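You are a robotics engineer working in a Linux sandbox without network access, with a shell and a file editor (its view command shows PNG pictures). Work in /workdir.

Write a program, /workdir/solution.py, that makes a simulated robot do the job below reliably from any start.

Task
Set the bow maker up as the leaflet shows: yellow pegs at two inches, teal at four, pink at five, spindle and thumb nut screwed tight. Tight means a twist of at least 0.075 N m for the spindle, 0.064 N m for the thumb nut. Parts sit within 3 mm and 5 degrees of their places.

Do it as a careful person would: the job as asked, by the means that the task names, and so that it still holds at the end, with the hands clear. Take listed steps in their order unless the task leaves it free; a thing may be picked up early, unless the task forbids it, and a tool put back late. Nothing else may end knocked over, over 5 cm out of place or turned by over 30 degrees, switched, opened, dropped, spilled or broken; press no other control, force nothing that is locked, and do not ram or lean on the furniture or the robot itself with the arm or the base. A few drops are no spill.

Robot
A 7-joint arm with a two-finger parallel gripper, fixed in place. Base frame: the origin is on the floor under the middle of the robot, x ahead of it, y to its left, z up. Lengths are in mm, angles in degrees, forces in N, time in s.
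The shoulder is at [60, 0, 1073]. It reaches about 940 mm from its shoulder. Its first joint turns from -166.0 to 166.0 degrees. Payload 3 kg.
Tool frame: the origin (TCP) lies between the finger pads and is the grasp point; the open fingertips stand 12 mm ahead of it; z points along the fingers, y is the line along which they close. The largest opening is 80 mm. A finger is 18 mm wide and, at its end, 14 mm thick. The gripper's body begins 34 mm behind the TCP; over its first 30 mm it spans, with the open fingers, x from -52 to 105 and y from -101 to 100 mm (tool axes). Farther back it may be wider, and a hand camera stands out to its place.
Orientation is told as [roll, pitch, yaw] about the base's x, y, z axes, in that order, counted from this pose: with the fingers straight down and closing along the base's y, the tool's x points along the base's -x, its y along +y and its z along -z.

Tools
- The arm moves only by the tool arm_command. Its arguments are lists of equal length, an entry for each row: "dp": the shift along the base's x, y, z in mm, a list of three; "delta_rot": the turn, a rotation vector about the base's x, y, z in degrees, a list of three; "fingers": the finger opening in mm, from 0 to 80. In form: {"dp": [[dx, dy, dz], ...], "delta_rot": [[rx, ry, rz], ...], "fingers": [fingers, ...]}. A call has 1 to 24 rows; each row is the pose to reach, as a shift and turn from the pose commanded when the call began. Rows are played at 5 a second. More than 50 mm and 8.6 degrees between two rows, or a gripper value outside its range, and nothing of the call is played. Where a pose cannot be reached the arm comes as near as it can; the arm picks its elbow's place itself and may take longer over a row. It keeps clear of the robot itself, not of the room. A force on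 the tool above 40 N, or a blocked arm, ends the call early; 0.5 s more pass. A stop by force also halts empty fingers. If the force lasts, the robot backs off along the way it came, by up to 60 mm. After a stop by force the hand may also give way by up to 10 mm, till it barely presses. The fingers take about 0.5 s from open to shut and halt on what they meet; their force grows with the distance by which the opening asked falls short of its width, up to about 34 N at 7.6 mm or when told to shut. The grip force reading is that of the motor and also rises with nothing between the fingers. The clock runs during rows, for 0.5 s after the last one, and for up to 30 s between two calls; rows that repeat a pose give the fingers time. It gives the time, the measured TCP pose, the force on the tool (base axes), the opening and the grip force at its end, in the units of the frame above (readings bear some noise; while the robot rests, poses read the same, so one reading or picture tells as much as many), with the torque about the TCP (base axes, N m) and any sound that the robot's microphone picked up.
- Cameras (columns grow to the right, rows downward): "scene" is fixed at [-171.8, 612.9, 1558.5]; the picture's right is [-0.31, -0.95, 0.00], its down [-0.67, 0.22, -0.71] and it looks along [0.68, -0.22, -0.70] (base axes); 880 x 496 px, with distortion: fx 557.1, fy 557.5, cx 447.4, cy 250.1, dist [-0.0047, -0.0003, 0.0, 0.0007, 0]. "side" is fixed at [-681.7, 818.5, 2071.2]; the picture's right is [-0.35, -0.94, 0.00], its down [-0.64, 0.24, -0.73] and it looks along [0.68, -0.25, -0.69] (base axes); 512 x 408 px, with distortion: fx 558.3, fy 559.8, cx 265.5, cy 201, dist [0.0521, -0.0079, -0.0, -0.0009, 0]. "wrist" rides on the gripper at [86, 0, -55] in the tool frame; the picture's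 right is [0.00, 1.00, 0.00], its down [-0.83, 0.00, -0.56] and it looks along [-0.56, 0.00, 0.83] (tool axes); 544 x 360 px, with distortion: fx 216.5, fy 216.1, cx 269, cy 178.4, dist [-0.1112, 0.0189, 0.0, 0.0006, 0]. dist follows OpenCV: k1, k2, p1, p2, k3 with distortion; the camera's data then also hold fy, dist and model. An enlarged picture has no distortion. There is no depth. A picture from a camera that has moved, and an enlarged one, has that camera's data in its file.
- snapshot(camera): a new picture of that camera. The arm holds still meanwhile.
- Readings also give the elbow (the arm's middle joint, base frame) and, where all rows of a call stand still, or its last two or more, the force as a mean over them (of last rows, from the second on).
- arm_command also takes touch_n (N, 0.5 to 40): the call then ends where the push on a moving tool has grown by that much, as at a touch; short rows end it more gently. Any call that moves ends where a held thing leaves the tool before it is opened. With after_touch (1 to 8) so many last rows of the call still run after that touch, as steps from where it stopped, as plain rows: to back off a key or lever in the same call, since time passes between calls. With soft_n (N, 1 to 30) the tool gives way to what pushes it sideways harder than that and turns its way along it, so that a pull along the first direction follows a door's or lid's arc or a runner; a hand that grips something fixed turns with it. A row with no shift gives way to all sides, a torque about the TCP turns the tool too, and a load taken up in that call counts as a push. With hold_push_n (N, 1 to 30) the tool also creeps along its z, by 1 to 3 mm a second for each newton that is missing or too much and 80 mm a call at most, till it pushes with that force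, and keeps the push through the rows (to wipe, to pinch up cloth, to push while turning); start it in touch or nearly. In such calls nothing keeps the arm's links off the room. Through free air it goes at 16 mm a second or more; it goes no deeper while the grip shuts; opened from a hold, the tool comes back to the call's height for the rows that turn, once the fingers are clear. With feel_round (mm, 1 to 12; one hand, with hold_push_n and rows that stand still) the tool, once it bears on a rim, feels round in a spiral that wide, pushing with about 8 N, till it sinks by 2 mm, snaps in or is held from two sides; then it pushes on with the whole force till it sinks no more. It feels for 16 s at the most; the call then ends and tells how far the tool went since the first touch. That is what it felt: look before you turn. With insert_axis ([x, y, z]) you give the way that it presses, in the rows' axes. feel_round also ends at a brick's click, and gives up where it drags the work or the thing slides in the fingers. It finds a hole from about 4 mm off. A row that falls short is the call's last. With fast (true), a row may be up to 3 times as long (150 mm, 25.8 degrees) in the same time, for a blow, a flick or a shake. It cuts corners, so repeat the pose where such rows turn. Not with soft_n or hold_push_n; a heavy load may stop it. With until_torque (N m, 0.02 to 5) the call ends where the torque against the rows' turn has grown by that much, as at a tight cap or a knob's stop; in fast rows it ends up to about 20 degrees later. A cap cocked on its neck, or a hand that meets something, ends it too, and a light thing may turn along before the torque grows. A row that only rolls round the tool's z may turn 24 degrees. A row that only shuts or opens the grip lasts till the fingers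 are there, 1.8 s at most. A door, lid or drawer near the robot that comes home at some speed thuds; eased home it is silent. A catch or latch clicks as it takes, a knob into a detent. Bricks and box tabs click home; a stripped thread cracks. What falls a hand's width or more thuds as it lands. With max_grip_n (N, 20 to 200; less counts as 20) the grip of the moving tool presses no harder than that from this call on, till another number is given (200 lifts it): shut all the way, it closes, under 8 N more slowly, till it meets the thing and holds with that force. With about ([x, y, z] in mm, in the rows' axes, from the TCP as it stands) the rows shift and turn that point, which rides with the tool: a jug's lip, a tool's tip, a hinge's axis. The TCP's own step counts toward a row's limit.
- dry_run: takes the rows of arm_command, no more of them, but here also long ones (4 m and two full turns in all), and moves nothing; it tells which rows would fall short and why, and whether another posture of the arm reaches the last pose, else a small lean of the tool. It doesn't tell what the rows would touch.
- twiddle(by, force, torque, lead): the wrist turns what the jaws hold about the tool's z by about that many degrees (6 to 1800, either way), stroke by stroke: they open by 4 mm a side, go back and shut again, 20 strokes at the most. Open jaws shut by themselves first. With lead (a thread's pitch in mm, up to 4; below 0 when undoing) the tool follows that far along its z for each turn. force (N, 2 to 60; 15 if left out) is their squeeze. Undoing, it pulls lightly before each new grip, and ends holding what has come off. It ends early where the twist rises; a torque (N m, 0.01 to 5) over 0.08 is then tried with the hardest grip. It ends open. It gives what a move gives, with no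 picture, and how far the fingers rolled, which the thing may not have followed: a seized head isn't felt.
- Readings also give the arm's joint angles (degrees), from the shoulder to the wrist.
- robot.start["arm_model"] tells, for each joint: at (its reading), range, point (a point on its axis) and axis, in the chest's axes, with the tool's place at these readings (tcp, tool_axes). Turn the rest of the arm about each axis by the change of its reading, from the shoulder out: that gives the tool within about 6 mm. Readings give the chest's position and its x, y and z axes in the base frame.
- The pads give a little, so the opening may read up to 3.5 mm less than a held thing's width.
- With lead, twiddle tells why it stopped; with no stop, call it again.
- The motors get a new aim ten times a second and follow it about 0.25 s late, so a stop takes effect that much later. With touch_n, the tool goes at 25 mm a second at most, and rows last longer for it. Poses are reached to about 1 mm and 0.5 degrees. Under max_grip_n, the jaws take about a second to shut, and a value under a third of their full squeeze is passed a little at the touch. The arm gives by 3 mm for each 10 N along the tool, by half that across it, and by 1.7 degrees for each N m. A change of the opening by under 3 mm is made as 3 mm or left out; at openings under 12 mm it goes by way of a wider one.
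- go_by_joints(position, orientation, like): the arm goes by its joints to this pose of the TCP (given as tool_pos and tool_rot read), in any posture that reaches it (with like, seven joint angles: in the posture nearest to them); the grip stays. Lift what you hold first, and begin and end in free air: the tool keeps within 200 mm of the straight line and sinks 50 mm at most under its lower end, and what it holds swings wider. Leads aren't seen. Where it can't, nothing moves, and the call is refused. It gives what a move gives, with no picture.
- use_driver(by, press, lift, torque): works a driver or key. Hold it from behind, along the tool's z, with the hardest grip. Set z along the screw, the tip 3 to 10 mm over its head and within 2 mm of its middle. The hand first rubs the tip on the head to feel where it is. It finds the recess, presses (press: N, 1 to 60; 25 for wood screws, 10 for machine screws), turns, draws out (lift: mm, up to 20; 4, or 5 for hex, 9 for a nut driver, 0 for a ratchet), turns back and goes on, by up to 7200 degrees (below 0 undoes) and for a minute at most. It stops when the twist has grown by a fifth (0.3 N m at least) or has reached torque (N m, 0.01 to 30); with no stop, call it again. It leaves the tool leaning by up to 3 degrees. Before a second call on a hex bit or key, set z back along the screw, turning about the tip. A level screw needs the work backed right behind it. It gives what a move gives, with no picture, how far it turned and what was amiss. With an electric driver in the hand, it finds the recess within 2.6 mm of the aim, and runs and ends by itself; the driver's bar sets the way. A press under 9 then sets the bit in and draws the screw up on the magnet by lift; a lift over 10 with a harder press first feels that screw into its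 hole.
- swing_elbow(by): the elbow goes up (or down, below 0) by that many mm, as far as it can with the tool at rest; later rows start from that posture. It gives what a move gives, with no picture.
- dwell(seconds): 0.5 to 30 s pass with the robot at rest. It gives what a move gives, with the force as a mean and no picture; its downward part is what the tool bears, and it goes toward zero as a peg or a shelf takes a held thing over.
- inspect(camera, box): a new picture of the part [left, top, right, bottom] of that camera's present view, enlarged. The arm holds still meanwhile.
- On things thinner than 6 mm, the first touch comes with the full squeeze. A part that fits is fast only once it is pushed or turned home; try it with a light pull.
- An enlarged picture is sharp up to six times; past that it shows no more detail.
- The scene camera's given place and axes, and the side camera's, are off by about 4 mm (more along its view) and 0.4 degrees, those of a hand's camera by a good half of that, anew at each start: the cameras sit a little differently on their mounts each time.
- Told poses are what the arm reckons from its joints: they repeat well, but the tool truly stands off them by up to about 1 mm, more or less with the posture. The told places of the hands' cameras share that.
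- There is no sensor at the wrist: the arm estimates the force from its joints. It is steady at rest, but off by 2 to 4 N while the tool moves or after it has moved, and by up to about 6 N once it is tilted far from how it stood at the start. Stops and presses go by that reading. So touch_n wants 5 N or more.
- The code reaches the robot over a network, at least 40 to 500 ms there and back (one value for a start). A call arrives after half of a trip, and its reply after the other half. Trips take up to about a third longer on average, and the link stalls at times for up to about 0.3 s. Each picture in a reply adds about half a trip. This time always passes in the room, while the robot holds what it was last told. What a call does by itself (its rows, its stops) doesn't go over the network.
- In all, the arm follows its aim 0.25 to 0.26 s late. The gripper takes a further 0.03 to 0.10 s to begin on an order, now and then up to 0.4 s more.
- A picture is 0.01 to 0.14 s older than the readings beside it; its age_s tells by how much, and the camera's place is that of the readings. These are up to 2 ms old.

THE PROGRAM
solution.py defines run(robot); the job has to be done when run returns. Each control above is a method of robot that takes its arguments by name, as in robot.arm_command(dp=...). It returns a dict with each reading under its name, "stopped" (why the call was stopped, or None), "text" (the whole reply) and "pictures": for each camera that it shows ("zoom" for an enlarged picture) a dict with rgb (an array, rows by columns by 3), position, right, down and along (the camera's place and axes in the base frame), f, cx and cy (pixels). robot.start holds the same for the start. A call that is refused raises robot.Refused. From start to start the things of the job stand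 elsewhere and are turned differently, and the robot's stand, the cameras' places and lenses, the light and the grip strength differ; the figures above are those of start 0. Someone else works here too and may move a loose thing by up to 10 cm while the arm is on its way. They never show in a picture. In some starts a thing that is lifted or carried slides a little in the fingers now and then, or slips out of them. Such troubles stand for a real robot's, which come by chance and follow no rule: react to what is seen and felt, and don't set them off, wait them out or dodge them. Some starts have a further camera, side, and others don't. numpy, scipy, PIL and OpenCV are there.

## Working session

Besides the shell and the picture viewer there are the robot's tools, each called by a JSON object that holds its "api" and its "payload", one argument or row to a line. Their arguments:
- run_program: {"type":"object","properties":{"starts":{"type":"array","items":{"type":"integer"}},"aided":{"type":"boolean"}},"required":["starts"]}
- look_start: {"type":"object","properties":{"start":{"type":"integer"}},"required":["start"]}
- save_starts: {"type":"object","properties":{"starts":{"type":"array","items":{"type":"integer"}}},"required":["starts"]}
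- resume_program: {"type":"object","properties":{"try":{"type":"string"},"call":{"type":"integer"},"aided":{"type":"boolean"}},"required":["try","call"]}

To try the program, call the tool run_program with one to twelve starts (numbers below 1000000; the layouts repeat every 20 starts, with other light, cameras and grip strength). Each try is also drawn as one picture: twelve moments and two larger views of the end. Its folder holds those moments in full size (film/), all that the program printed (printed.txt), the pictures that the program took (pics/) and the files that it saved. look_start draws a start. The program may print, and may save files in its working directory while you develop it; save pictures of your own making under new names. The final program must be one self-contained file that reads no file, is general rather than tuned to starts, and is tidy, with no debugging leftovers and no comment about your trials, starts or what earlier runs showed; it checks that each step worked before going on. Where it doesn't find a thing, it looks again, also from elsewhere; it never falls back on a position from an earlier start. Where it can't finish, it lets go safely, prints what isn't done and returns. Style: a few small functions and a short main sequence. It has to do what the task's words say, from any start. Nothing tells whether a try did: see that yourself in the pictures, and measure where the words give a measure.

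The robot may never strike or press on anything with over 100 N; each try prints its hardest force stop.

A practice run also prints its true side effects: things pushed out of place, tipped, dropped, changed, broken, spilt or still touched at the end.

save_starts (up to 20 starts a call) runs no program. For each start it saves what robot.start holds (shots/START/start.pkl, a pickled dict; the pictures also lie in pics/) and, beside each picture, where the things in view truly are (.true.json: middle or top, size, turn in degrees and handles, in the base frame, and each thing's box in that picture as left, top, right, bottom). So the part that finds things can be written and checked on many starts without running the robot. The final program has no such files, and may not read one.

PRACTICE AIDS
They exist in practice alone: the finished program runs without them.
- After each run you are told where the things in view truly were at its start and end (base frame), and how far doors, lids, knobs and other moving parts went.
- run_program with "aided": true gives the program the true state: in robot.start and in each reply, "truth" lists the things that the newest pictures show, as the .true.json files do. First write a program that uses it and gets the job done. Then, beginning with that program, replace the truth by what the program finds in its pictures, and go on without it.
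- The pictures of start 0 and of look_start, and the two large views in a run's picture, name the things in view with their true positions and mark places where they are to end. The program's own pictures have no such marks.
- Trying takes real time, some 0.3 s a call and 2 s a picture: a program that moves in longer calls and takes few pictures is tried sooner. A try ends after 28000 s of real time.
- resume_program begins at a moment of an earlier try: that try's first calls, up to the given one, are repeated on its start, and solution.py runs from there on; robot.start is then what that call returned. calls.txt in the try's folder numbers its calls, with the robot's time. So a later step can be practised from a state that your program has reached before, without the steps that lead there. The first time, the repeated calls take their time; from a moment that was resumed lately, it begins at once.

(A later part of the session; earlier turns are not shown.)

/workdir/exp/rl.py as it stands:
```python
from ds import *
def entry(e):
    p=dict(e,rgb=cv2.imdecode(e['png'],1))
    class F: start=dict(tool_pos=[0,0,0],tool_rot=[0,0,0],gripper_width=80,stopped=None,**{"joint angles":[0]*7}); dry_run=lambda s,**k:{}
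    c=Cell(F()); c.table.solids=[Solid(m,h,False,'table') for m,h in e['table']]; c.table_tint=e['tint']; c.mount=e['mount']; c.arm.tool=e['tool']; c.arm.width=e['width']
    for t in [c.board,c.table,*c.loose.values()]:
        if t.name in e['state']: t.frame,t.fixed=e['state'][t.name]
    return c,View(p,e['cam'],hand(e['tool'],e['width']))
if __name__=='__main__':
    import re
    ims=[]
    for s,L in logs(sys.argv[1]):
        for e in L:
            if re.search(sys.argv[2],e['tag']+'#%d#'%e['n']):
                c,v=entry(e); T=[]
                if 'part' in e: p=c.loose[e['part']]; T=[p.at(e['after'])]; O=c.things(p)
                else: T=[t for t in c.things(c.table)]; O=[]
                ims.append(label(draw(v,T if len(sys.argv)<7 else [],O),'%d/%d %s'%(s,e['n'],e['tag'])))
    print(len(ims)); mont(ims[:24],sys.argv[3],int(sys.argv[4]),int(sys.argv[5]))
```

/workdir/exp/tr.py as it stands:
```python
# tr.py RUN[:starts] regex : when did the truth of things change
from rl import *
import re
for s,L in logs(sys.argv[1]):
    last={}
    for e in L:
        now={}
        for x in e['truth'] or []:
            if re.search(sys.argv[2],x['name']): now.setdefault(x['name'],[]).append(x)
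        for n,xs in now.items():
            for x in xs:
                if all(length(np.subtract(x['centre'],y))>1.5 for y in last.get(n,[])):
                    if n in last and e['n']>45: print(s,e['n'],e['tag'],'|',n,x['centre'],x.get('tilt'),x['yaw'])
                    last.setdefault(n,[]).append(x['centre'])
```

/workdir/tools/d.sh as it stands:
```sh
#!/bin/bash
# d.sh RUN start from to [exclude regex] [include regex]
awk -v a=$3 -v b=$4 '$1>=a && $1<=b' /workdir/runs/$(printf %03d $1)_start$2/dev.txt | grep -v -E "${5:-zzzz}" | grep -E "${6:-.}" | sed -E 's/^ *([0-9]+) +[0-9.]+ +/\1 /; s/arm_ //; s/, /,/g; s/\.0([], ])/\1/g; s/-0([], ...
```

{"api": "run_program", "payload": {
  "starts": [100,111,116,118]
}}

```text
start 100: the program ran to its end; ended at 997 s after 531 calls; force stops 0; side effects: none; picture: runs/023_start100/film.png
truly, at the start (base frame, mm): tall dowel middle [773.0, 233.0, 799.0], turned -54.0 degrees; tall dowel middle [797.0, 199.0, 799.0], turned -54.0 degrees; loop peg middle [737.0, 207.0, 775.0], turned -54.0 degrees; loop peg middle [691.0, 122.0, 775.0], turned -54.0 degrees; loop peg middle [702.0, 181.0, 775.0], turned -54.0 degrees; loop peg middle [762.0, 173.0, 775.0], turned -54.0 degrees; loop peg middle [666.0, 156.0, 775.0], turned -54.0 degrees; loop peg middle [726.0, 147.0, 775.0], turned -54.0 degrees; ribbon guide middle [231.0, 578.0, 785.0], turned 81.0 degrees; cork washer middle [224.0, 533.0, 766.0], turned -9.0 degrees; dotted ribbon reel middle [299.0, 354.0, 760.0], turned -161.0 degrees; wooden disc middle [411.0, 354.0, 745.0], turned -150.0 degrees; spindle middle [396.0, 771.0, 750.0], turned 173.0 degrees; thumb nut middle [463.0, 302.0, 747.0], turned -130.0 degrees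; leaflet middle [733.0, 505.0, 888.0], turned -42.0 degrees
truly, at the end (base frame, mm): tall dowel middle [557.0, 385.0, 801.0], turned -28.0 degrees; tall dowel middle [542.0, 370.0, 801.0], turned -33.0 degrees; loop peg middle [586.0, 342.0, 777.0], turned -49.0 degrees; loop peg middle [514.0, 414.0, 777.0], turned -29.0 degrees; loop peg middle [622.0, 306.0, 777.0], turned -45.0 degrees; loop peg middle [478.0, 449.0, 777.0], turned -34.0 degrees; loop peg middle [460.0, 467.0, 777.0], turned 32.0 degrees; loop peg middle [640.0, 288.0, 777.0], turned -64.0 degrees; ribbon guide middle [433.0, 487.0, 787.0], turned 135.0 degrees; cork washer middle [397.0, 522.0, 776.0], turned -167.0 degrees; dotted ribbon reel middle [398.0, 521.0, 798.0], turned -164.0 degrees; wooden disc middle [397.0, 521.0, 823.0], turned -135.0 degrees; spindle middle [397.0, 522.0, 798.0], turned 103.0 degrees; thumb nut middle [397.0, 522.0, 838.0], turned 30.0 degrees
The bow maker is set up.

start 111: the program ran to its end; ended at 1272 s after 577 calls; force stops 0; side effects: none; picture: runs/023_start111/film.png
truly, at the start (base frame, mm): tall dowel middle [825.0, 266.0, 799.0], turned -33.0 degrees; tall dowel middle [860.0, 244.0, 799.0], turned -33.0 degrees; loop peg middle [801.0, 229.0, 775.0], turned -33.0 degrees; loop peg middle [789.0, 133.0, 775.0], turned -33.0 degrees; loop peg middle [777.0, 192.0, 775.0], turned -33.0 degrees; loop peg middle [836.0, 207.0, 775.0], turned -33.0 degrees; loop peg middle [753.0, 155.0, 775.0], turned -33.0 degrees; loop peg middle [813.0, 170.0, 775.0], turned -33.0 degrees; ribbon guide middle [270.0, 472.0, 785.0], turned 68.0 degrees; cork washer middle [254.0, 429.0, 766.0], turned -22.0 degrees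; dotted ribbon reel middle [377.0, 278.0, 760.0], turned -156.0 degrees; wooden disc middle [593.0, 96.0, 745.0], turned -131.0 degrees; spindle middle [485.0, 526.0, 750.0], turned 17.0 degrees; thumb nut middle [476.0, 233.0, 747.0], turned -140.0 degrees
truly, at the end (base frame, mm): tall dowel middle [558.0, 315.0, 801.0], turned -16.0 degrees; tall dowel middle [725.0, 323.0, 745.0], turned 70.0 degrees; loop peg middle [801.0, 229.0, 775.0], turned -33.0 degrees; loop peg middle [789.0, 133.0, 775.0], turned -33.0 degrees; loop peg middle [777.0, 192.0, 775.0], turned -33.0 degrees; loop peg middle [836.0, 207.0, 775.0], turned -33.0 degrees; loop peg middle [753.0, 155.0, 775.0], turned -33.0 degrees; loop peg middle [813.0, 170.0, 775.0], turned -33.0 degrees; ribbon guide middle [433.0, 415.0, 787.0], turned 135.0 degrees; cork washer middle [398.0, 451.0, 776.0], turned -49.0 degrees; dotted ribbon reel middle [397.0, 451.0, 798.0], turned -146.0 degrees; wooden disc middle [397.0, 451.0, 823.0], turned -91.0 degrees; spindle middle [397.0, 451.0, 798.0], turned -118.0 degrees; thumb nut middle [397.0, 451.0, 838.0], turned 39.0 degrees; spindle block middle [270.0, 470.0, 756.0], turned -22.0 degrees; leaflet middle [638.0, 528.0, 888.0], turned -42.0 degrees
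the near dowel slipped out of the fingers
there is no room to move the near dowel
there is no room to move the near dowel
there is no room to move the near dowel
there is no room to move the near dowel
there is no room to move the near dowel
there is no room to move the near dowel
there is no room to move the near dowel
Not done: near dowel, left yellow peg, right yellow peg, left teal peg, right teal peg, left pink peg, right pink peg

start 116: the program ran to its end; ended at 1232 s after 674 calls; force stops 0; side effects: none; picture: runs/023_start116/film.png
truly, at the start (base frame, mm): tall dowel middle [752.0, 300.0, 799.0], turned -53.0 degrees; tall dowel middle [777.0, 267.0, 799.0], turned -53.0 degrees; loop peg middle [717.0, 274.0, 775.0], turned -53.0 degrees; loop peg middle [672.0, 187.0, 775.0], turned -53.0 degrees; loop peg middle [682.0, 247.0, 775.0], turned -53.0 degrees; loop peg middle [742.0, 240.0, 775.0], turned -53.0 degrees; loop peg middle [647.0, 221.0, 775.0], turned -53.0 degrees; loop peg middle [707.0, 214.0, 775.0], turned -53.0 degrees; ribbon guide middle [208.0, 625.0, 785.0], turned 72.0 degrees; cork washer middle [193.0, 582.0, 766.0], turned -18.0 degrees; dotted ribbon reel middle [225.0, 414.0, 760.0], turned -168.0 degrees; wooden disc middle [473.0, 172.0, 745.0], turned -8.0 degrees; spindle middle [293.0, 597.0, 750.0], turned 120.0 degrees; thumb nut middle [571.0, 111.0, 747.0], turned 7.0 degrees; leaflet middle [563.0, 589.0, 888.0], turned -44.0 degrees; peg block middle [712.0, 244.0, 748.0], turned -53.0 degrees
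truly, at the end (base frame, mm): tall dowel middle [487.0, 385.0, 801.0], turned -28.0 degrees; tall dowel middle [472.0, 370.0, 801.0], turned -32.0 degrees; loop peg middle [515.0, 342.0, 777.0], turned -46.0 degrees; loop peg middle [443.0, 414.0, 777.0], turned -30.0 degrees; loop peg middle [551.0, 306.0, 777.0], turned -45.0 degrees; loop peg middle [407.0, 450.0, 777.0], turned -32.0 degrees; loop peg middle [390.0, 468.0, 777.0], turned 79.0 degrees; loop peg middle [569.0, 288.0, 777.0], turned -44.0 degrees; ribbon guide middle [363.0, 486.0, 787.0], turned 135.0 degrees; cork washer middle [327.0, 521.0, 776.0], turned -152.0 degrees; dotted ribbon reel middle [327.0, 522.0, 798.0], turned 163.0 degrees; wooden disc middle [326.0, 521.0, 823.0], turned 34.0 degrees; spindle middle [327.0, 522.0, 798.0], turned 34.0 degrees; thumb nut middle [327.0, 522.0, 837.0], turned -154.0 degrees; leaflet middle [563.0, 589.0, 888.0], turned -44.0 degrees
the arm stopped short: stopped in row 2: the held thing left the tool; the commanded pose is now the measured one
the reel slipped out of the fingers
the left pink peg slipped out of the fingers
The bow maker is set up.

start 118: the program ran to its end; ended at 1268 s after 614 calls; force stops 0; side effects: none; picture: runs/023_start118/film.png
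truly, at the start (base frame, mm): tall dowel middle [743.0, 351.0, 799.0], turned -49.0 degrees; tall dowel middle [771.0, 320.0, 799.0], turned -49.0 degrees; loop peg middle [710.0, 322.0, 775.0], turned -49.0 degrees; loop peg middle [672.0, 233.0, 775.0], turned -49.0 degrees; loop peg middle [677.0, 293.0, 775.0], turned -49.0 degrees; loop peg middle [738.0, 291.0, 775.0], turned -49.0 degrees; loop peg middle [644.0, 264.0, 775.0], turned -49.0 degrees; loop peg middle [705.0, 262.0, 775.0], turned -49.0 degrees; ribbon guide middle [170.0, 589.0, 785.0], turned 24.0 degrees; cork washer middle [128.0, 571.0, 766.0], turned -66.0 degrees; dotted ribbon reel middle [503.0, 154.0, 760.0], turned 149.0 degrees; wooden disc middle [302.0, 340.0, 745.0], turned 35.0 degrees; spindle middle [361.0, 758.0, 750.0], turned 106.0 degrees; thumb nut middle [386.0, 223.0, 747.0], turned 8.0 degrees; spindle block middle [168.0, 589.0, 756.0], turned -66.0 degrees; leaflet middle [602.0, 570.0, 888.0], turned -45.0 degrees
truly, at the end (base frame, mm): tall dowel middle [487.0, 385.0, 801.0], turned -31.0 degrees; tall dowel middle [472.0, 370.0, 801.0], turned -56.0 degrees; loop peg middle [516.0, 342.0, 777.0], turned -151.0 degrees; loop peg middle [443.0, 413.0, 777.0], turned -31.0 degrees; loop peg middle [551.0, 306.0, 777.0], turned -45.0 degrees; loop peg middle [407.0, 449.0, 777.0], turned 14.0 degrees; loop peg middle [389.0, 467.0, 777.0], turned 45.0 degrees; loop peg middle [569.0, 288.0, 777.0], turned -41.0 degrees; ribbon guide middle [362.0, 486.0, 787.0], turned -45.0 degrees; cork washer middle [326.0, 522.0, 776.0], turned -139.0 degrees; dotted ribbon reel middle [326.0, 521.0, 798.0], turned -170.0 degrees; wooden disc middle [326.0, 521.0, 823.0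], turned 32.0 degrees; spindle middle [327.0, 522.0, 798.0], turned -160.0 degrees; thumb nut middle [327.0, 522.0, 838.0], turned -165.0 degrees; leaflet middle [602.0, 570.0, 888.0], turned -45.0 degrees
The bow maker is set up.
```

View /workdir/runs/023_start111/film.png

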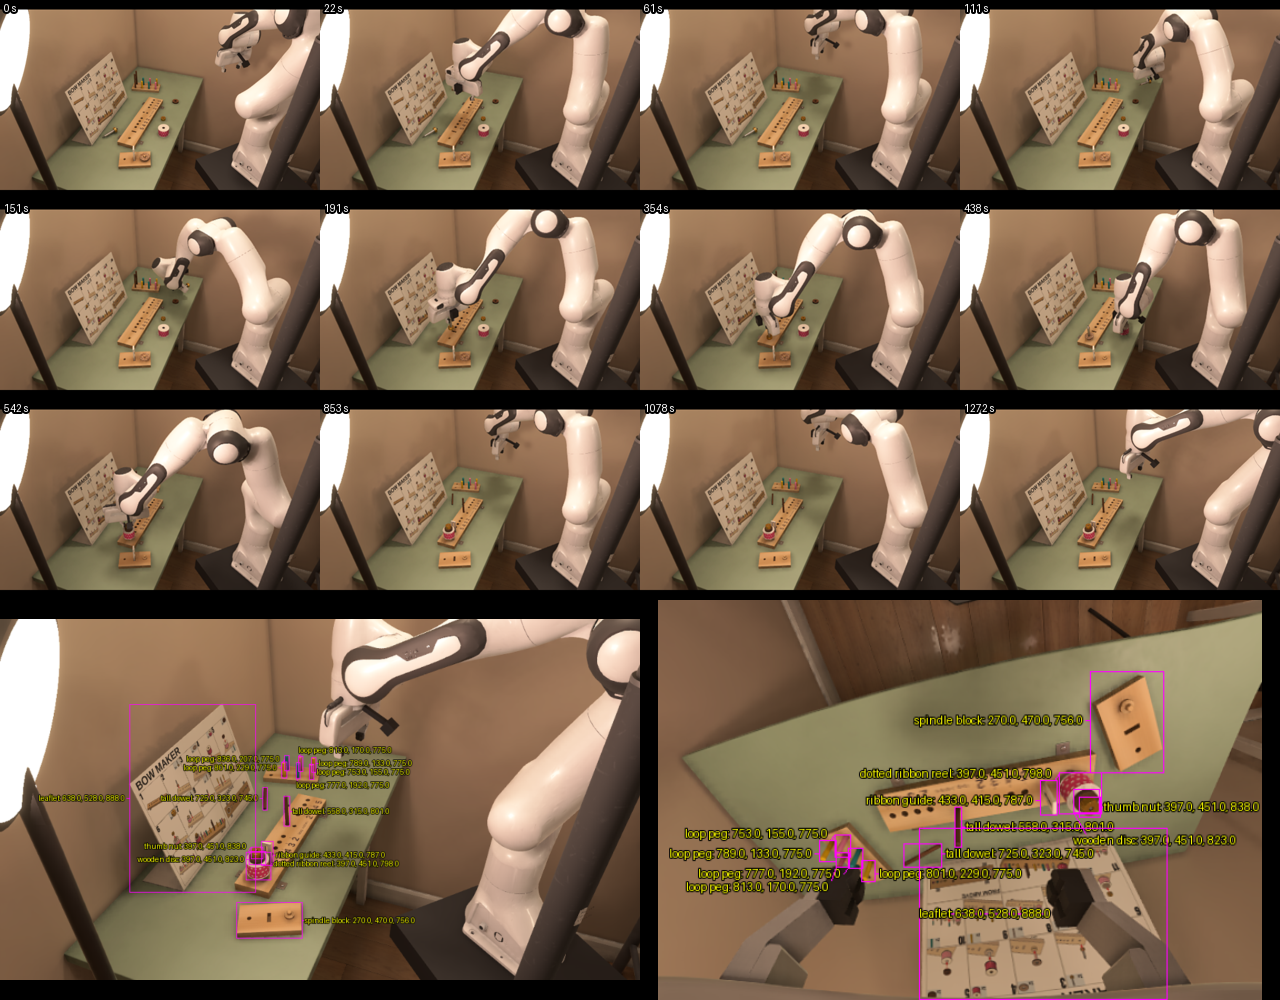

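```bash
cd /workdir && cp -r src bak/src_023; W=230 tools/d.sh 22 13 0 1400 zzz 'SOUND|twid|start_thread' | head -40; echo; W=230 tools/d.sh 22 17 0 1400 zzz 'twid|start_thread' | head -40; ls runs/022_start13; grep -n -i -E 'crack|strip' runs/022_start13/*.txt | head
```

```text
112 put/start_thread/feel 6 [432,487.2,824.8] [0.2,0.2,-152.3] err [0.4,0.5,1.9] F [-2,-0.8,-0.4] w 11.9 j7 -145.3  STOP touch@6 
113 put/start_thread 15 [432,486.8,824.3] [0.1,0.5,97.8] err [0.3,0.1,-0.5] F [-2.3,-2.2,5.3] w 11.9 j7 -46.5
114 put/start_thread 15 [431.7,486.7,824.1] [0.1,0,-12.3] err [-0.3,-0.3,-0.2] F [-2.2,-0.9,4.7] w 11.9 j7 51.9
115 put/start_thread 6 [431.7,486.7,824.1] [0.1,0,-12.3] err [0,0,-5] F [0.1,2.1,-5.7] w 11.9 j7 51.9
124 tighten twid 0 [431.7,486.8,828.3] [-0.1,-0.1,67]  F [0.1,-1.5,-1.2] w 19.6 j7 -11.4 1000
125 tighten twid 0 [431.5,486.9,826.1] [-0.1,-0.3,92.7]  F [-1.7,0.8,-0.4] w 19.6 j7 -33.8 925 STOP the twist at the wrist rose to the torque asked for
126 tighten twid 0 [431.5,486.6,826.1] [0.1,-0.3,89.9]  F [-0.9,0.8,-1.5] w 19.4 j7 -31.3 2 STOP the twist at the wrist rose to the torque asked for
401 put/start_thread/feel 10 [431.5,487.2,848.3] [0.1,0,-152.4] err [-0.1,0.1,0] F [0.1,0.9,-1.5] w 24.6 j7 -113.3
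402 put/start_thread 15 [431.2,487.2,844.8] [0.1,-0.6,97.1] err [0.4,0.5,-3.5] F [1.8,1.5,3] w 24.6 j7 -4
403 put/start_thread 15 [431.3,487.5,844.7] [0.2,-0.3,-12.9] err [0.4,-0.7,-0.1] F [1.9,-0.5,5.5] w 24.6 j7 102.7
404 put/start_thread 6 [431.3,487.5,845] [0,-0.2,-12.7] err [0,0,-4.7] F [0.8,0.2,-1.6] w 24.6 j7 102.4
413 tighten twid 0 [430.9,486.4,846.9] [0.3,0.8,67.6]  F [-0.5,0.8,-0.4] w 38.7 j7 -13.1 1000
414 tighten twid 0 [431,487.5,848.4] [-0.4,0.2,-33.1]  F [-1.5,-0.3,-0.3] w 38.7 j7 79.2 1000
415 tighten twid 0 [431.1,487.2,848.3] [-0.4,0.5,-84.1]  F [-1.6,0.2,-0.5] w 38.5 j7 118.8 950
416 tighten twid 0 [432,487.8,848.2] [-0.5,0.3,-85.2]  F [-0.5,0.1,0.1] w 38.7 j7 119.1 900
417 tighten twid 0 [431.7,486.9,849.5] [-0.1,-0.2,-75.7]  F [-1.3,0.2,-0.2] w 38.5 j7 118.7 890
418 tighten twid 0 [431.4,487.4,848.6] [0.1,0.5,-76.5]  F [-0.9,0.1,-0.2] w 38.5 j7 118.8 900
450 tighten twid 0 [431,486.6,847] [0.2,-0.3,66.9]  F [-1.4,-0.3,-0.6] w 38.7 j7 -12.8 1000
451 tighten twid 0 [431.9,486.1,848] [0.1,0.2,-34.2]  F [0,0.5,-1] w 38.7 j7 79.6 1000
452 tighten twid 0 [431.5,486.2,849.1] [0.6,0.1,-84.9]  F [-0.9,0.6,-0.9] w 38.5 j7 118.8 950
453 tighten twid 0 [431.4,487.3,849.8] [0.9,-0.2,-75.6]  F [-1,0.6,-0.6] w 38.5 j7 118.7 890
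454 tighten twid 0 [430.9,486.3,850.6] [0.7,-0.1,-76.3]  F [-1.2,0.9,-0.9] w 38.5 j7 118.8 900
455 tighten twid 0 [431.3,487,850.4] [0.4,0.1,-76.7]  F [-0.9,0.6,-0.7] w 38.5 j7 118.7 900
487 tighten twid 0 [432.2,486,848.9] [0,0,66.2]  F [-0.5,0.3,-0.2] w 39.4 j7 -12.4 1000
488 tighten twid 0 [432,486.4,849.8] [0,0.3,-34.9]  F [0.3,-0.1,-0.5] w 38.5 j7 80 1000
489 tighten twid 0 [431.8,487.1,849] [-0.4,0.6,-75]  F [0,1.7,-0.7] w 38.5 j7 118.3 940
490 tighten twid 0 [430.8,486.4,849.4] [-0.4,0.5,-75.8]  F [-0.5,-0.5,-1.7] w 38.5 j7 118.6 900
491 tighten twid 0 [431.1,487.1,849.3] [-0.6,0.6,-76.2]  F [-0.6,0.9,-0.9] w 38.5 j7 118.8 900
492 tighten twid 0 [431.6,487.3,850.2] [-0.4,0.5,-76.5]  F [-2.6,1.1,0.2] w 38.5 j7 118.6 900
524 tighten twid 0 [432,486.5,847.2] [0.5,0.3,66.6]  F [-2.2,0.2,-1.2] w 38.7 j7 -12.7 1000
525 tighten twid 0 [432.2,487.1,848.2] [0,1.3,-33.9]  F [-1,-0.3,-0.2] w 38.7 j7 78.7 1000
526 tighten twid 0 [431.8,487.1,848.7] [-0.8,0.7,-84.8]  F [-1.4,0,-0.7] w 38.5 j7 119.1 950
527 tighten twid 0 [431.5,486.2,851.4] [-0.9,0.5,-85.7]  F [-1.9,0.1,-0.8] w 38.5 j7 118.7 900
528 tighten twid 0 [432.3,486.9,852.7] [-1.4,0.8,-76.4]  F [-1.5,0.3,0.2] w 38.5 j7 119 890
529 tighten twid 0 [431.9,487.1,853.2] [-1.3,1,-77.5]  F [-2.3,-1.3,-0.6] w 38.5 j7 119 900

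185 put/start_thread/feel 6 [432.6,415.3,826] [0,-0.4,-156.9] err [0.1,-0.5,1.8] F [-1.2,-0.9,0.9] w 11.9 j7 -141  STOP touch@6 
186 put/start_thread 15 [432.9,415.8,825.6] [0,-0.1,92.9] err [0.1,0.5,-0.4] F [-0.7,-1.1,5.6] w 11.9 j7 -41.9
187 put/start_thread 15 [432.9,415.4,825] [-0.1,-0.2,-17] err [-0.2,0.2,-0.6] F [-1.3,-0.1,2.8] w 11.9 j7 57
188 put/start_thread 6 [432.8,415.4,825.1] [0,-0.2,-16.8] err [-0.1,0,-4.9] F [0.9,2.8,-11.3] w 11.9 j7 56.9
198 tighten twid 0 [432.9,415.6,828.4] [-0.1,-0.1,61.8]  F [-0.9,-0.3,0.4] w 19.2 j7 -11.9 1000
199 tighten twid 0 [432.6,415.6,825.7] [-0.1,0.3,90.2]  F [-1.1,-0.5,2] w 19.2 j7 -38 926 STOP the twist at the wrist rose to the torque asked for
200 tighten twid 0 [432.6,415.4,825.7] [0,0.3,89.1]  F [0,-2.1,1.9] w 19.3 j7 -36.9 1 STOP the twist at the wrist rose to the torque asked for
423 put/start_thread/feel 9 [432.6,415.6,856.2] [-0.5,-0.1,-157.1] err [0,0,6] F [-1.4,-1.4,2] w 24.6 j7 -144.3  STOP touch@6 
424 put/start_thread 15 [432.5,416.2,852.1] [-0.2,0.2,93] err [-0.4,0.5,-4.1] F [-3.6,-1.4,6.4] w 24.6 j7 -41.6
425 put/start_thread 15 [433.3,415.5,851.7] [-0.3,0.2,-17.4] err [0.8,-0.3,-0.4] F [-1.5,-2.6,7.1] w 24.6 j7 59.9
426 put/start_thread 6 [433.2,415.4,851.7] [-0.3,0.2,-17.1] err [-0.1,-0.1,-5] F [0.6,-0.2,-5.9] w 24.6 j7 59.7
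436 tighten twid 0 [432.7,415.6,850.5] [-0.8,-0.4,62.7]  F [0.8,0.3,1.2] w 38.6 j7 -13.1 1000
437 tighten twid 0 [432.7,415.7,847.3] [-0.7,-0.6,47]  F [-0.9,-0.4,1.9] w 38.6 j7 0.3 963 STOP the twist at the wrist rose to the torque asked for
438 tighten twid 0 [432.7,415.6,847.3] [-0.4,-0.6,46.4]  F [-1.1,-1,1.2] w 38.6 j7 0.6 2 STOP the twist at the wrist rose to the torque asked for
calls.txt
dev.txt
film
film.png
log.pkl
pics
printed.txt
solution.py
```

```bash
cd /workdir/exp && python3 tr.py 22 'thumb nut'; python3 tr.py 21 'thumb nut' | awk '$NF!=""' | tail -30; cd ..; W=200 tools/d.sh 22 13 330 402 'travel' | grep -E 'PLAN|MEAS|shut|insert'
```

```text
13 330 survey | thumb nut [488.0, 357.0, 753.0] 90 135.0
13 352 hand thumb nut | thumb nut [428.0, 301.0, 766.0] 90 76.0
13 358 rest thumb nut | thumb nut [429.0, 306.0, 753.0] 90 75.0
13 375 hand thumb nut | thumb nut [289.0, 442.0, 758.0] 180 48.0
13 381 rest thumb nut | thumb nut [289.0, 442.0, 747.0] 180 48.0
13 399 hand thumb nut | thumb nut [433.0, 487.0, 862.0] 179 -167.0
13 411 rest thumb nut | thumb nut [432.0, 487.0, 837.0] 180 -27.0
17 399 survey | thumb nut [478.0, 280.0, 747.0] 0 -148.0
17 421 hand thumb nut | thumb nut [433.0, 416.0, 864.0] 0 10.0
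17 434 rest thumb nut | thumb nut [433.0, 416.0, 843.0] 0 149.0
17 446 place thumb nut | thumb nut [433.0, 416.0, 837.0] 0 -26.0
19 437 survey | thumb nut [504.0, 285.0, 747.0] 0 71.0
19 472 survey | thumb nut [440.0, 427.0, 769.0] 0 -177.0
19 490 hand thumb nut | thumb nut [398.0, 522.0, 863.0] 0 -19.0
19 502 rest thumb nut | thumb nut [397.0, 522.0, 843.0] 0 125.0
19 514 place thumb nut | thumb nut [397.0, 522.0, 838.0] 0 -27.0
2 240 hand thumb nut | thumb nut [432.0, 557.0, 864.0] 0 -50.0
2 252 rest thumb nut | thumb nut [433.0, 557.0, 843.0] 0 95.0
2 264 place thumb nut | thumb nut [433.0, 557.0, 838.0] 0 -56.0
3 240 hand thumb nut | thumb nut [398.0, 593.0, 863.0] 1 133.0
3 252 rest thumb nut | thumb nut [397.0, 593.0, 843.0] 0 -82.0
3 264 place thumb nut | thumb nut [397.0, 593.0, 837.0] 0 111.0
5 235 hand thumb nut | thumb nut [433.0, 557.0, 861.0] 0 167.0
5 247 rest thumb nut | thumb nut [433.0, 557.0, 843.0] 0 -53.0
5 259 place thumb nut | thumb nut [433.0, 557.0, 838.0] 0 148.0
6 331 survey | thumb nut [524.0, 101.0, 747.0] 0 -39.0
6 351 hand thumb nut | thumb nut [397.0, 451.0, 863.0] 0 -146.0
6 363 rest thumb nut | thumb nut [397.0, 451.0, 843.0] 0 1.0
6 375 place thumb nut | thumb nut [397.0, 451.0, 837.0] 0 -172.0
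7 240 hand thumb nut | thumb nut [363.0, 557.0, 864.0] 0 2.0
7 252 rest thumb nut | thumb nut [362.0, 557.0, 843.0] 0 140.0
7 264 place thumb nut | thumb nut [362.0, 557.0, 838.0] 0 -39.0
8 241 hand thumb nut | thumb nut [329.0, 453.0, 865.0] 1 136.0
8 254 rest thumb nut | thumb nut [327.0, 451.0, 843.0] 0 -80.0
8 266 place thumb nut | thumb nut [327.0, 451.0, 837.0] 0 82.0
9 377 hand thumb nut | thumb nut [362.0, 487.0, 863.0] 0 133.0
9 390 rest thumb nut | thumb nut [362.0, 487.0, 843.0] 0 -81.0
9 402 place thumb nut | thumb nut [362.0, 487.0, 837.0] 0 140.0
10 240 hand thumb nut | thumb nut [327.0, 522.0, 863.0] 0 106.0
10 252 rest thumb nut | thumb nut [327.0, 522.0, 843.0] 0 -109.0
10 264 place thumb nut | thumb nut [327.0, 522.0, 838.0] 0 106.0
337 PLAN thumb nut stopover cost 3.7 grip [5,0,10] 0/-43 > 0/-100 20.9s
343 MEASURE rest thumb nut d [0.1,0.1,0] [0,0,1.9] q [0.86] 0.87 # 1 vs truth [-0.9,0.6,-0.8]
346 take/shut 2 [479.1,350.4,757.4] [-0.4,-0.1,43] err [0.2,-0.3,0.1] F [-0.8,0.5,-0.3] w 24.9 j7 10.7
352 MEASURE hand thumb nut d [-0.4,-0.1,-0.1] [0,0,-0.1] q [0.91] 0.93 # 7 vs truth [0.2,-0.5,-0.1]
354 put/insert/feel 3 [419.2,304.3,757.2] [-0.1,-0.3,-16.1] err [0.8,0.2,1.4] F [0,0.9,-0.6] w 24.9 j7 60.8  STOP touch@3 
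355 put/insert 1 [417.3,304.2,757.3] [-0.1,-0.3,-16.1] err [-1.1,0.1,0.1] F [0.8,0.9,-1.1] w 24.9 j7 60.9
358 MEASURE rest thumb nut d [-0.1,5.4,0] [0,0.1,0.2] q [0.84] 0.9 # 5 vs truth [0,0.4,-0.9]
359 PLAN thumb nut stopover cost 18.6 grip [-7.9,0,10] 42/-88 > 48/-87 18.0s
365 MEASURE rest thumb nut d [0.3,-0.4,0] [0,0,0.4] q [0.85] 0.89 # 5 vs truth [0.3,-0.1,-0.9]
368 take/shut 2 [438.9,303.4,760] [-0.3,41.8,-15.1] err [0.1,-0.1,0.1] F [-2.3,-1.7,1.7] w 24.4 j7 28
375 MEASURE hand thumb nut d [0.3,-0.1,0.6] [0,-0.1,0.2] q [0.93] 0.93 # 0 vs truth [-1.1,0.1,1]
377 put/insert/feel 3 [280.9,438.2,758.1] [-0.5,-48.3,33.4] err [0.2,0.2,2.9] F [-2.3,2.6,1.6] w 24.4 j7 118.6  STOP touch@3 
378 put/insert 1 [280.9,438.2,758.1] [-0.5,-48.2,33.4] err [0.2,0.2,0] F [-2.2,2.8,1.6] w 24.4 j7 118.6
381 MEASURE rest thumb nut d [0.2,0.7,1.5] [0,0.5,0] q [0.48] 0.92 # 5 vs truth [-1.2,0.9,0.7]
382 PLAN thumb nut final cost 0.1 grip [0,0,8] 0/-44 > 0/-37 0.3s
388 MEASURE rest thumb nut d [0.4,0.1,0] [0,0,0] q [0.8] 0.84 # 5 vs truth [-0.9,1,0.6]
391 take/shut 2 [288.4,443,755.1] [0.9,0.2,62.6] err [0.3,-0.1,-0.8] F [-1.2,0.4,0] w 24.6 j7 49.5
399 MEASURE hand thumb nut d [-0.6,-0.3,0.3] [0,0.1,0] q [0.86] 0.89 # 5 vs truth [-1.6,0.2,-0.3]
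```

```bash
cd /workdir/exp && python3 rl.py 22:13 'thumb nut#(30[0-9]|29[0-9]|343|365|388|375)#' ../v/nut.png 3 544 x
```

```text
9
```

View /workdir/v/nut.png

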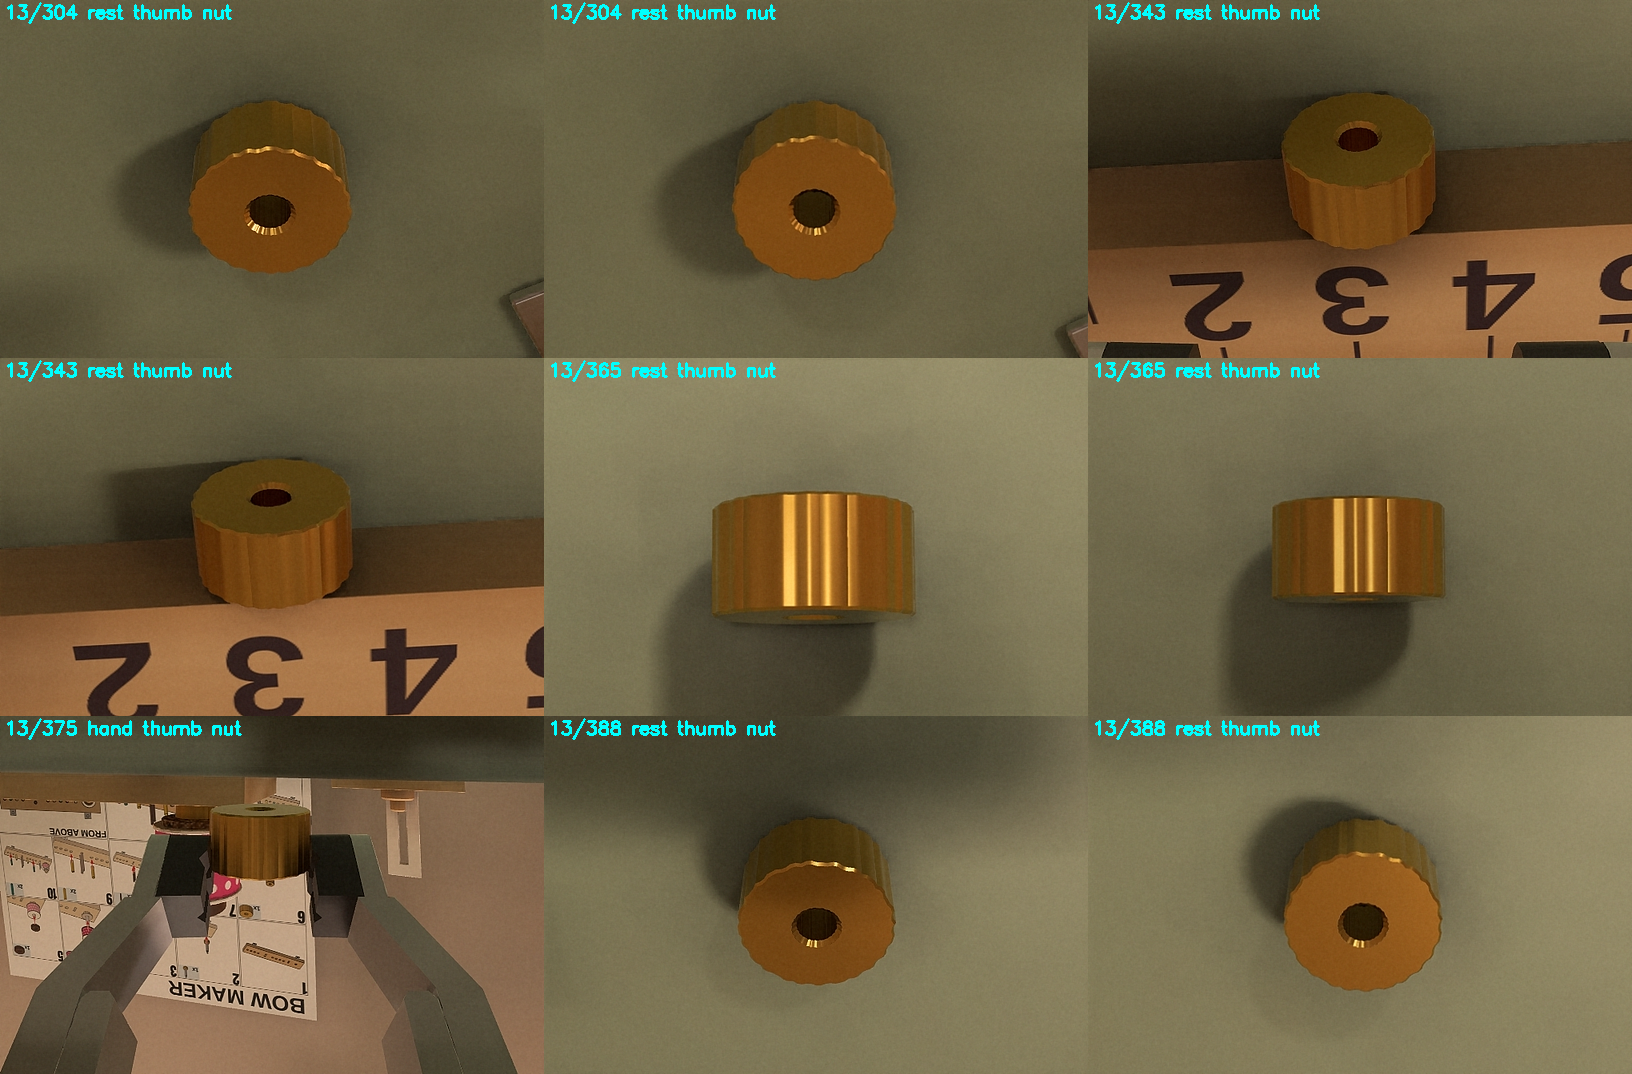

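```bash
cd /workdir/exp && python3 tr.py 22 'loop peg|dowel' | awk '{t=$(NF-1); if (t>20) print}' | cut -c1-110; python3 tr.py 22 'reel|disc|washer|guide' | awk '{t=$(NF-1); if (t>20) print}' | cut -c1-110;  python3 tr.py 21 'reel|disc|washer|guide' | awk '{t=$(NF-1); if (t>20) print}' | cut -c1-110
```

```text
12 468 survey | loop peg [722.0, 52.0, 746.0] 90 0.0
12 630 survey | loop peg [465.0, 439.0, 768.0] 90 23.0
12 637 rest right teal peg | loop peg [531.0, 385.0, 768.0] 90 -151.0
12 657 survey | loop peg [529.0, 384.0, 768.0] 90 29.0
12 719 survey | loop peg [707.0, -132.0, 6.0] 90 -62.0
13 767 survey | tall dowel [547.0, 256.0, 758.0] 104 -25.0
13 972 survey | loop peg [761.0, 78.0, 779.0] 27 -17.0
13 1040 survey | tall dowel [542.0, 257.0, 757.0] 103 -35.0
13 1040 survey | loop peg [573.0, 342.0, 768.0] 90 -104.0
13 1203 survey | loop peg [500.0, 417.0, 768.0] 90 -10.0
13 1286 survey | loop peg [455.0, 383.0, 761.0] 123 -39.0
14 419 survey | loop peg [225.0, -571.0, 6.0] 90 67.0
14 476 survey | loop peg [555.0, -25.0, 768.0] 90 -151.0
14 498 hand left teal peg | loop peg [416.0, -22.0, 760.0] 90 177.0
14 504 rest left teal peg | loop peg [413.0, -20.0, 746.0] 90 177.0
14 521 hand left teal peg | loop peg [564.0, -21.0, 806.0] 161 11.0
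14 527 hand left teal peg | loop peg [556.0, -199.0, 804.0] 179 71.0
14 536 rest left teal peg | loop peg [556.0, -199.0, 777.0] 180 72.0
14 552 hand left teal peg | loop peg [556.0, -21.0, 806.0] 180 73.0
14 564 place left teal peg | loop peg [556.0, -21.0, 777.0] 180 74.0
14 598 survey | loop peg [568.0, -203.0, 768.0] 90 150.0
14 616 hand right teal peg | loop peg [555.0, -223.0, 805.0] 179 -30.0
14 620 hand right teal peg | loop peg [556.0, -225.0, 805.0] 176 -29.0
14 635 place right teal peg | loop peg [556.0, -224.0, 777.0] 180 -34.0
15 310 survey | loop peg [716.0, 310.0, 768.0] 90 99.0
15 332 hand right yellow peg | loop peg [471.0, 328.0, 759.0] 90 40.0
15 338 rest right yellow peg | loop peg [473.0, 329.0, 746.0] 90 38.0
15 357 hand right yellow peg | loop peg [691.0, 307.0, 806.0] 180 -78.0
15 369 place right yellow peg | loop peg [692.0, 306.0, 777.0] 180 -78.0
15 401 survey | loop peg [799.0, 253.0, 746.0] 90 144.0
15 569 survey | loop peg [758.0, 203.0, 765.0] 84 70.0
17 872 survey | loop peg [665.0, 404.0, 746.0] 90 -135.0
19 590 hand far dowel | tall dowel [666.0, 257.0, 761.0] 72 -144.0
19 916 survey | loop peg [504.0, 436.0, 768.0] 90 -72.0
19 983 hand right pink peg | tall dowel [669.0, 256.0, 764.0] 83 -133.0
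19 995 place right pink peg | tall dowel [661.0, 247.0, 760.0] 74 80.0
12 256 survey | ribbon guide [326.0, 474.0, 743.0] 90 57.0
13 269 survey | wooden disc [341.0, 539.0, 745.0] 180 164.0
13 286 hand wooden disc | wooden disc [433.0, 487.0, 861.0] 180 164.0
13 297 place wooden disc | wooden disc [433.0, 487.0, 823.0] 180 164.0
13 573 survey | ribbon guide [425.0, 567.0, 763.0] 96 -66.0
13 596 hand ribbon guide | ribbon guide [235.0, 559.0, 758.0] 91 -125.0
13 602 rest ribbon guide | ribbon guide [235.0, 560.0, 743.0] 90 17.0
17 259 hand cork washer | cork washer [432.0, 415.0, 858.0] 180 150.0
17 270 place cork washer | cork washer [433.0, 416.0, 776.0] 180 150.0
```

```bash
cd /workdir; W=170 tools/d.sh 22 14 318 700 'travel' 'insert|SEAT|take/lift' | sed -E 's/\[[-0-9.]+,[-0-9.]+,[-0-9.]+\] err/err/' | head -70; cd exp; python3 rl.py 22:14,15 'rest (left teal peg#(504|51.)|right yellow peg#(338|34.))#' ../v/peg.png 3 544 x
```

```text
325 take/lift/feel 6 [541.3,-363.8,823.6] err [-0.1,0.7,0.1] F [0.3,0.6,-0.6] w 11.9 j7 -23.5
336 put/insert/feel 5 [555.3,-71.1,810] err [-0.1,-0.2,0.6] F [0.7,0.5,1.8] w 11.9 j7 -98.7
337 put/insert/feel 10 [555.8,-70.9,800.5] err [0.4,0,8.7] F [0.9,0.5,1.4] w 11.9 j7 -99  STOP touch@9 
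338 put/insert 1 [555.5,-70.9,800.5] err [0.1,0,0] F [0.9,3,0.5] w 11.9 j7 -99.4
346 SEAT left yellow peg True [0.2,-0.2,-0.1] 0.2
358 take/lift/feel 6 [451.4,-402.1,823.4] err [-0.1,0.2,0.9] F [0.2,0.1,-1.5] w 11.9 j7 -34.3
397 take/lift/feel 6 [461.7,-406.5,824] err [0.4,0.5,0.2] F [1.5,-0.4,-0.8] w 11.1 j7 81.5
454 take/lift/feel 6 [540.2,-405.9,817] err [-0.9,-0.4,0.4] F [1,0.6,-1.5] w 11.9 j7 32.2
493 take/lift/feel 3 [545.8,-8.4,789] err [0.3,0.3,-0.4] F [1.6,0.2,-1.4] w 10.5 j7 64.8
500 put/insert/feel 3 [414.4,-3,753.4] err [0.8,0,1.7] F [-1.3,1.1,7.4] w 10.8 j7 94.5  STOP touch@3 
501 put/insert 1 [413.4,-2.3,753.5] err [-0.2,0.7,0.1] F [0.5,0.5,0.9] w 10.8 j7 94.6
516 take/lift/feel 3 [413.4,3.6,770.4] err [0.3,0,0.1] F [3.3,3.1,-0.9] w 10.8 j7 -15.3
529 put/insert/feel 5 [551.5,-206.4,812.6] err [0.2,0.1,0.6] F [-0.5,-2.7,0.7] w 10.8 j7 -61.1
530 put/insert/feel 10 [551.2,-206.4,804.6] err [-0.1,0.1,10.2] F [0.2,-1.7,2.7] w 10.8 j7 -60.7  STOP touch@8 
531 put/insert/feel 9 [550.4,-207.1,794.7] err [0.8,-1.3,7.3] F [2.1,-1.8,18.8] w 10.8 j7 -61.1
532 put/insert 1 [550.9,-206.7,794.4] err [-0.4,-0.2,-0.4] F [-0.1,-3.5,18.5] w 10.8 j7 -61.1
547 take/lift/feel 6 [556.3,-197.6,823.1] err [0.3,0,-0.3] F [1,0.7,-0.8] w 11.9 j7 56.7
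554 put/insert/feel 5 [555.9,-19.9,803.1] err [0.7,-0.2,-0.1] F [0.4,-1.4,1.5] w 11.9 j7 77.7
555 put/insert/feel 9 [555.6,-19.6,794] err [0.4,0.1,8.4] F [0.6,-0.6,0.2] w 11.9 j7 79.2  STOP touch@8 
556 put/insert 1 [555.6,-19.5,794.1] err [0.4,0.2,0.1] F [4.4,-1,0.8] w 11.9 j7 78.7
564 SEAT left teal peg True [-0.3,-0.3,0] 0.2
577 take/lift/feel 6 [498,-360.4,817.1] err [-0.4,0.4,-0.1] F [1.6,0.7,-2.7] w 11.9 j7 38.8
609 take/lift/feel 3 [558.4,-217.3,792.5] err [-0.8,-0.6,0.3] F [1.2,-0.8,-0.9] w 10.8 j7 -131.1
622 put/insert/feel 5 [564.9,-232.4,810.7] err [0.3,0.3,7.9] F [0.3,-1.2,0] w 10.5 j7 7.3  STOP touch@4 
623 put/insert 2 [562.3,-228.7,797.4] err [-2.6,3.7,-13.3] F [2,-1.9,0.7] w 10.5 j7 8.7  STOP stopped in row 2: it sank and bears again,or is held from tw
624 put/insert/feel 7 [562.6,-229.2,796] err [0.7,-0.8,10.8] F [0.9,-1.1,0.2] w 10.5 j7 8.3  STOP touch@4 
625 put/insert/feel 10 [562.8,-230.1,790.7] err [2.5,-2.4,12.5] F [3.6,-4.3,0] w 10.5 j7 7.5  STOP touch@9 
626 put/insert 1 [562.8,-229.9,790.8] err [0.9,-1.5,0.1] F [7.3,-8.7,-3] w 10.5 j7 7.3
635 SEAT right teal peg True [-0.2,0,-0.1] 0.2
646 take/lift/feel 6 [453.3,-359.6,823.8] err [-0.4,-0.2,-0.5] F [0.2,0.4,-2.1] w 11.3 j7 -34.1
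654 put/insert/feel 5 [555.5,5.7,810.5] err [0,0.4,0.3] F [1.1,0.4,1.8] w 11.1 j7 -86.8
655 put/insert/feel 9 [555.9,5.5,801.3] err [0.4,0.2,8.7] F [0.9,0.6,1] w 11.1 j7 -86.7  STOP touch@8 
656 put/insert 1 [555.6,5.4,801.3] err [0.1,0.1,0] F [1.1,2.1,0.5] w 11.1 j7 -86.3
664 SEAT left pink peg True [0,-0.1,-0.2] 0.2
677 take/lift/feel 6 [495.3,-403.4,816.7] err [-0.7,0.3,-0.6] F [1,0.7,-2.4] w 11.9 j7 -9.7
684 put/insert/feel 5 [555.8,-248.9,803] err [0.4,0.1,-0.2] F [1.3,0.4,0.9] w 11.9 j7 31.3
685 put/insert/feel 9 [555.9,-249.2,794.3] err [0.5,-0.2,8.7] F [-0.6,-0.1,2.5] w 11.9 j7 30.7  STOP touch@8 
686 put/insert 1 [555.7,-249.2,794.4] err [0.3,-0.2,0.1] F [1.3,0.3,-0.1] w 11.9 j7 30.4
694 SEAT right pink peg True [-0.2,0.2,0] 0.3
6
```

View /workdir/v/peg.png

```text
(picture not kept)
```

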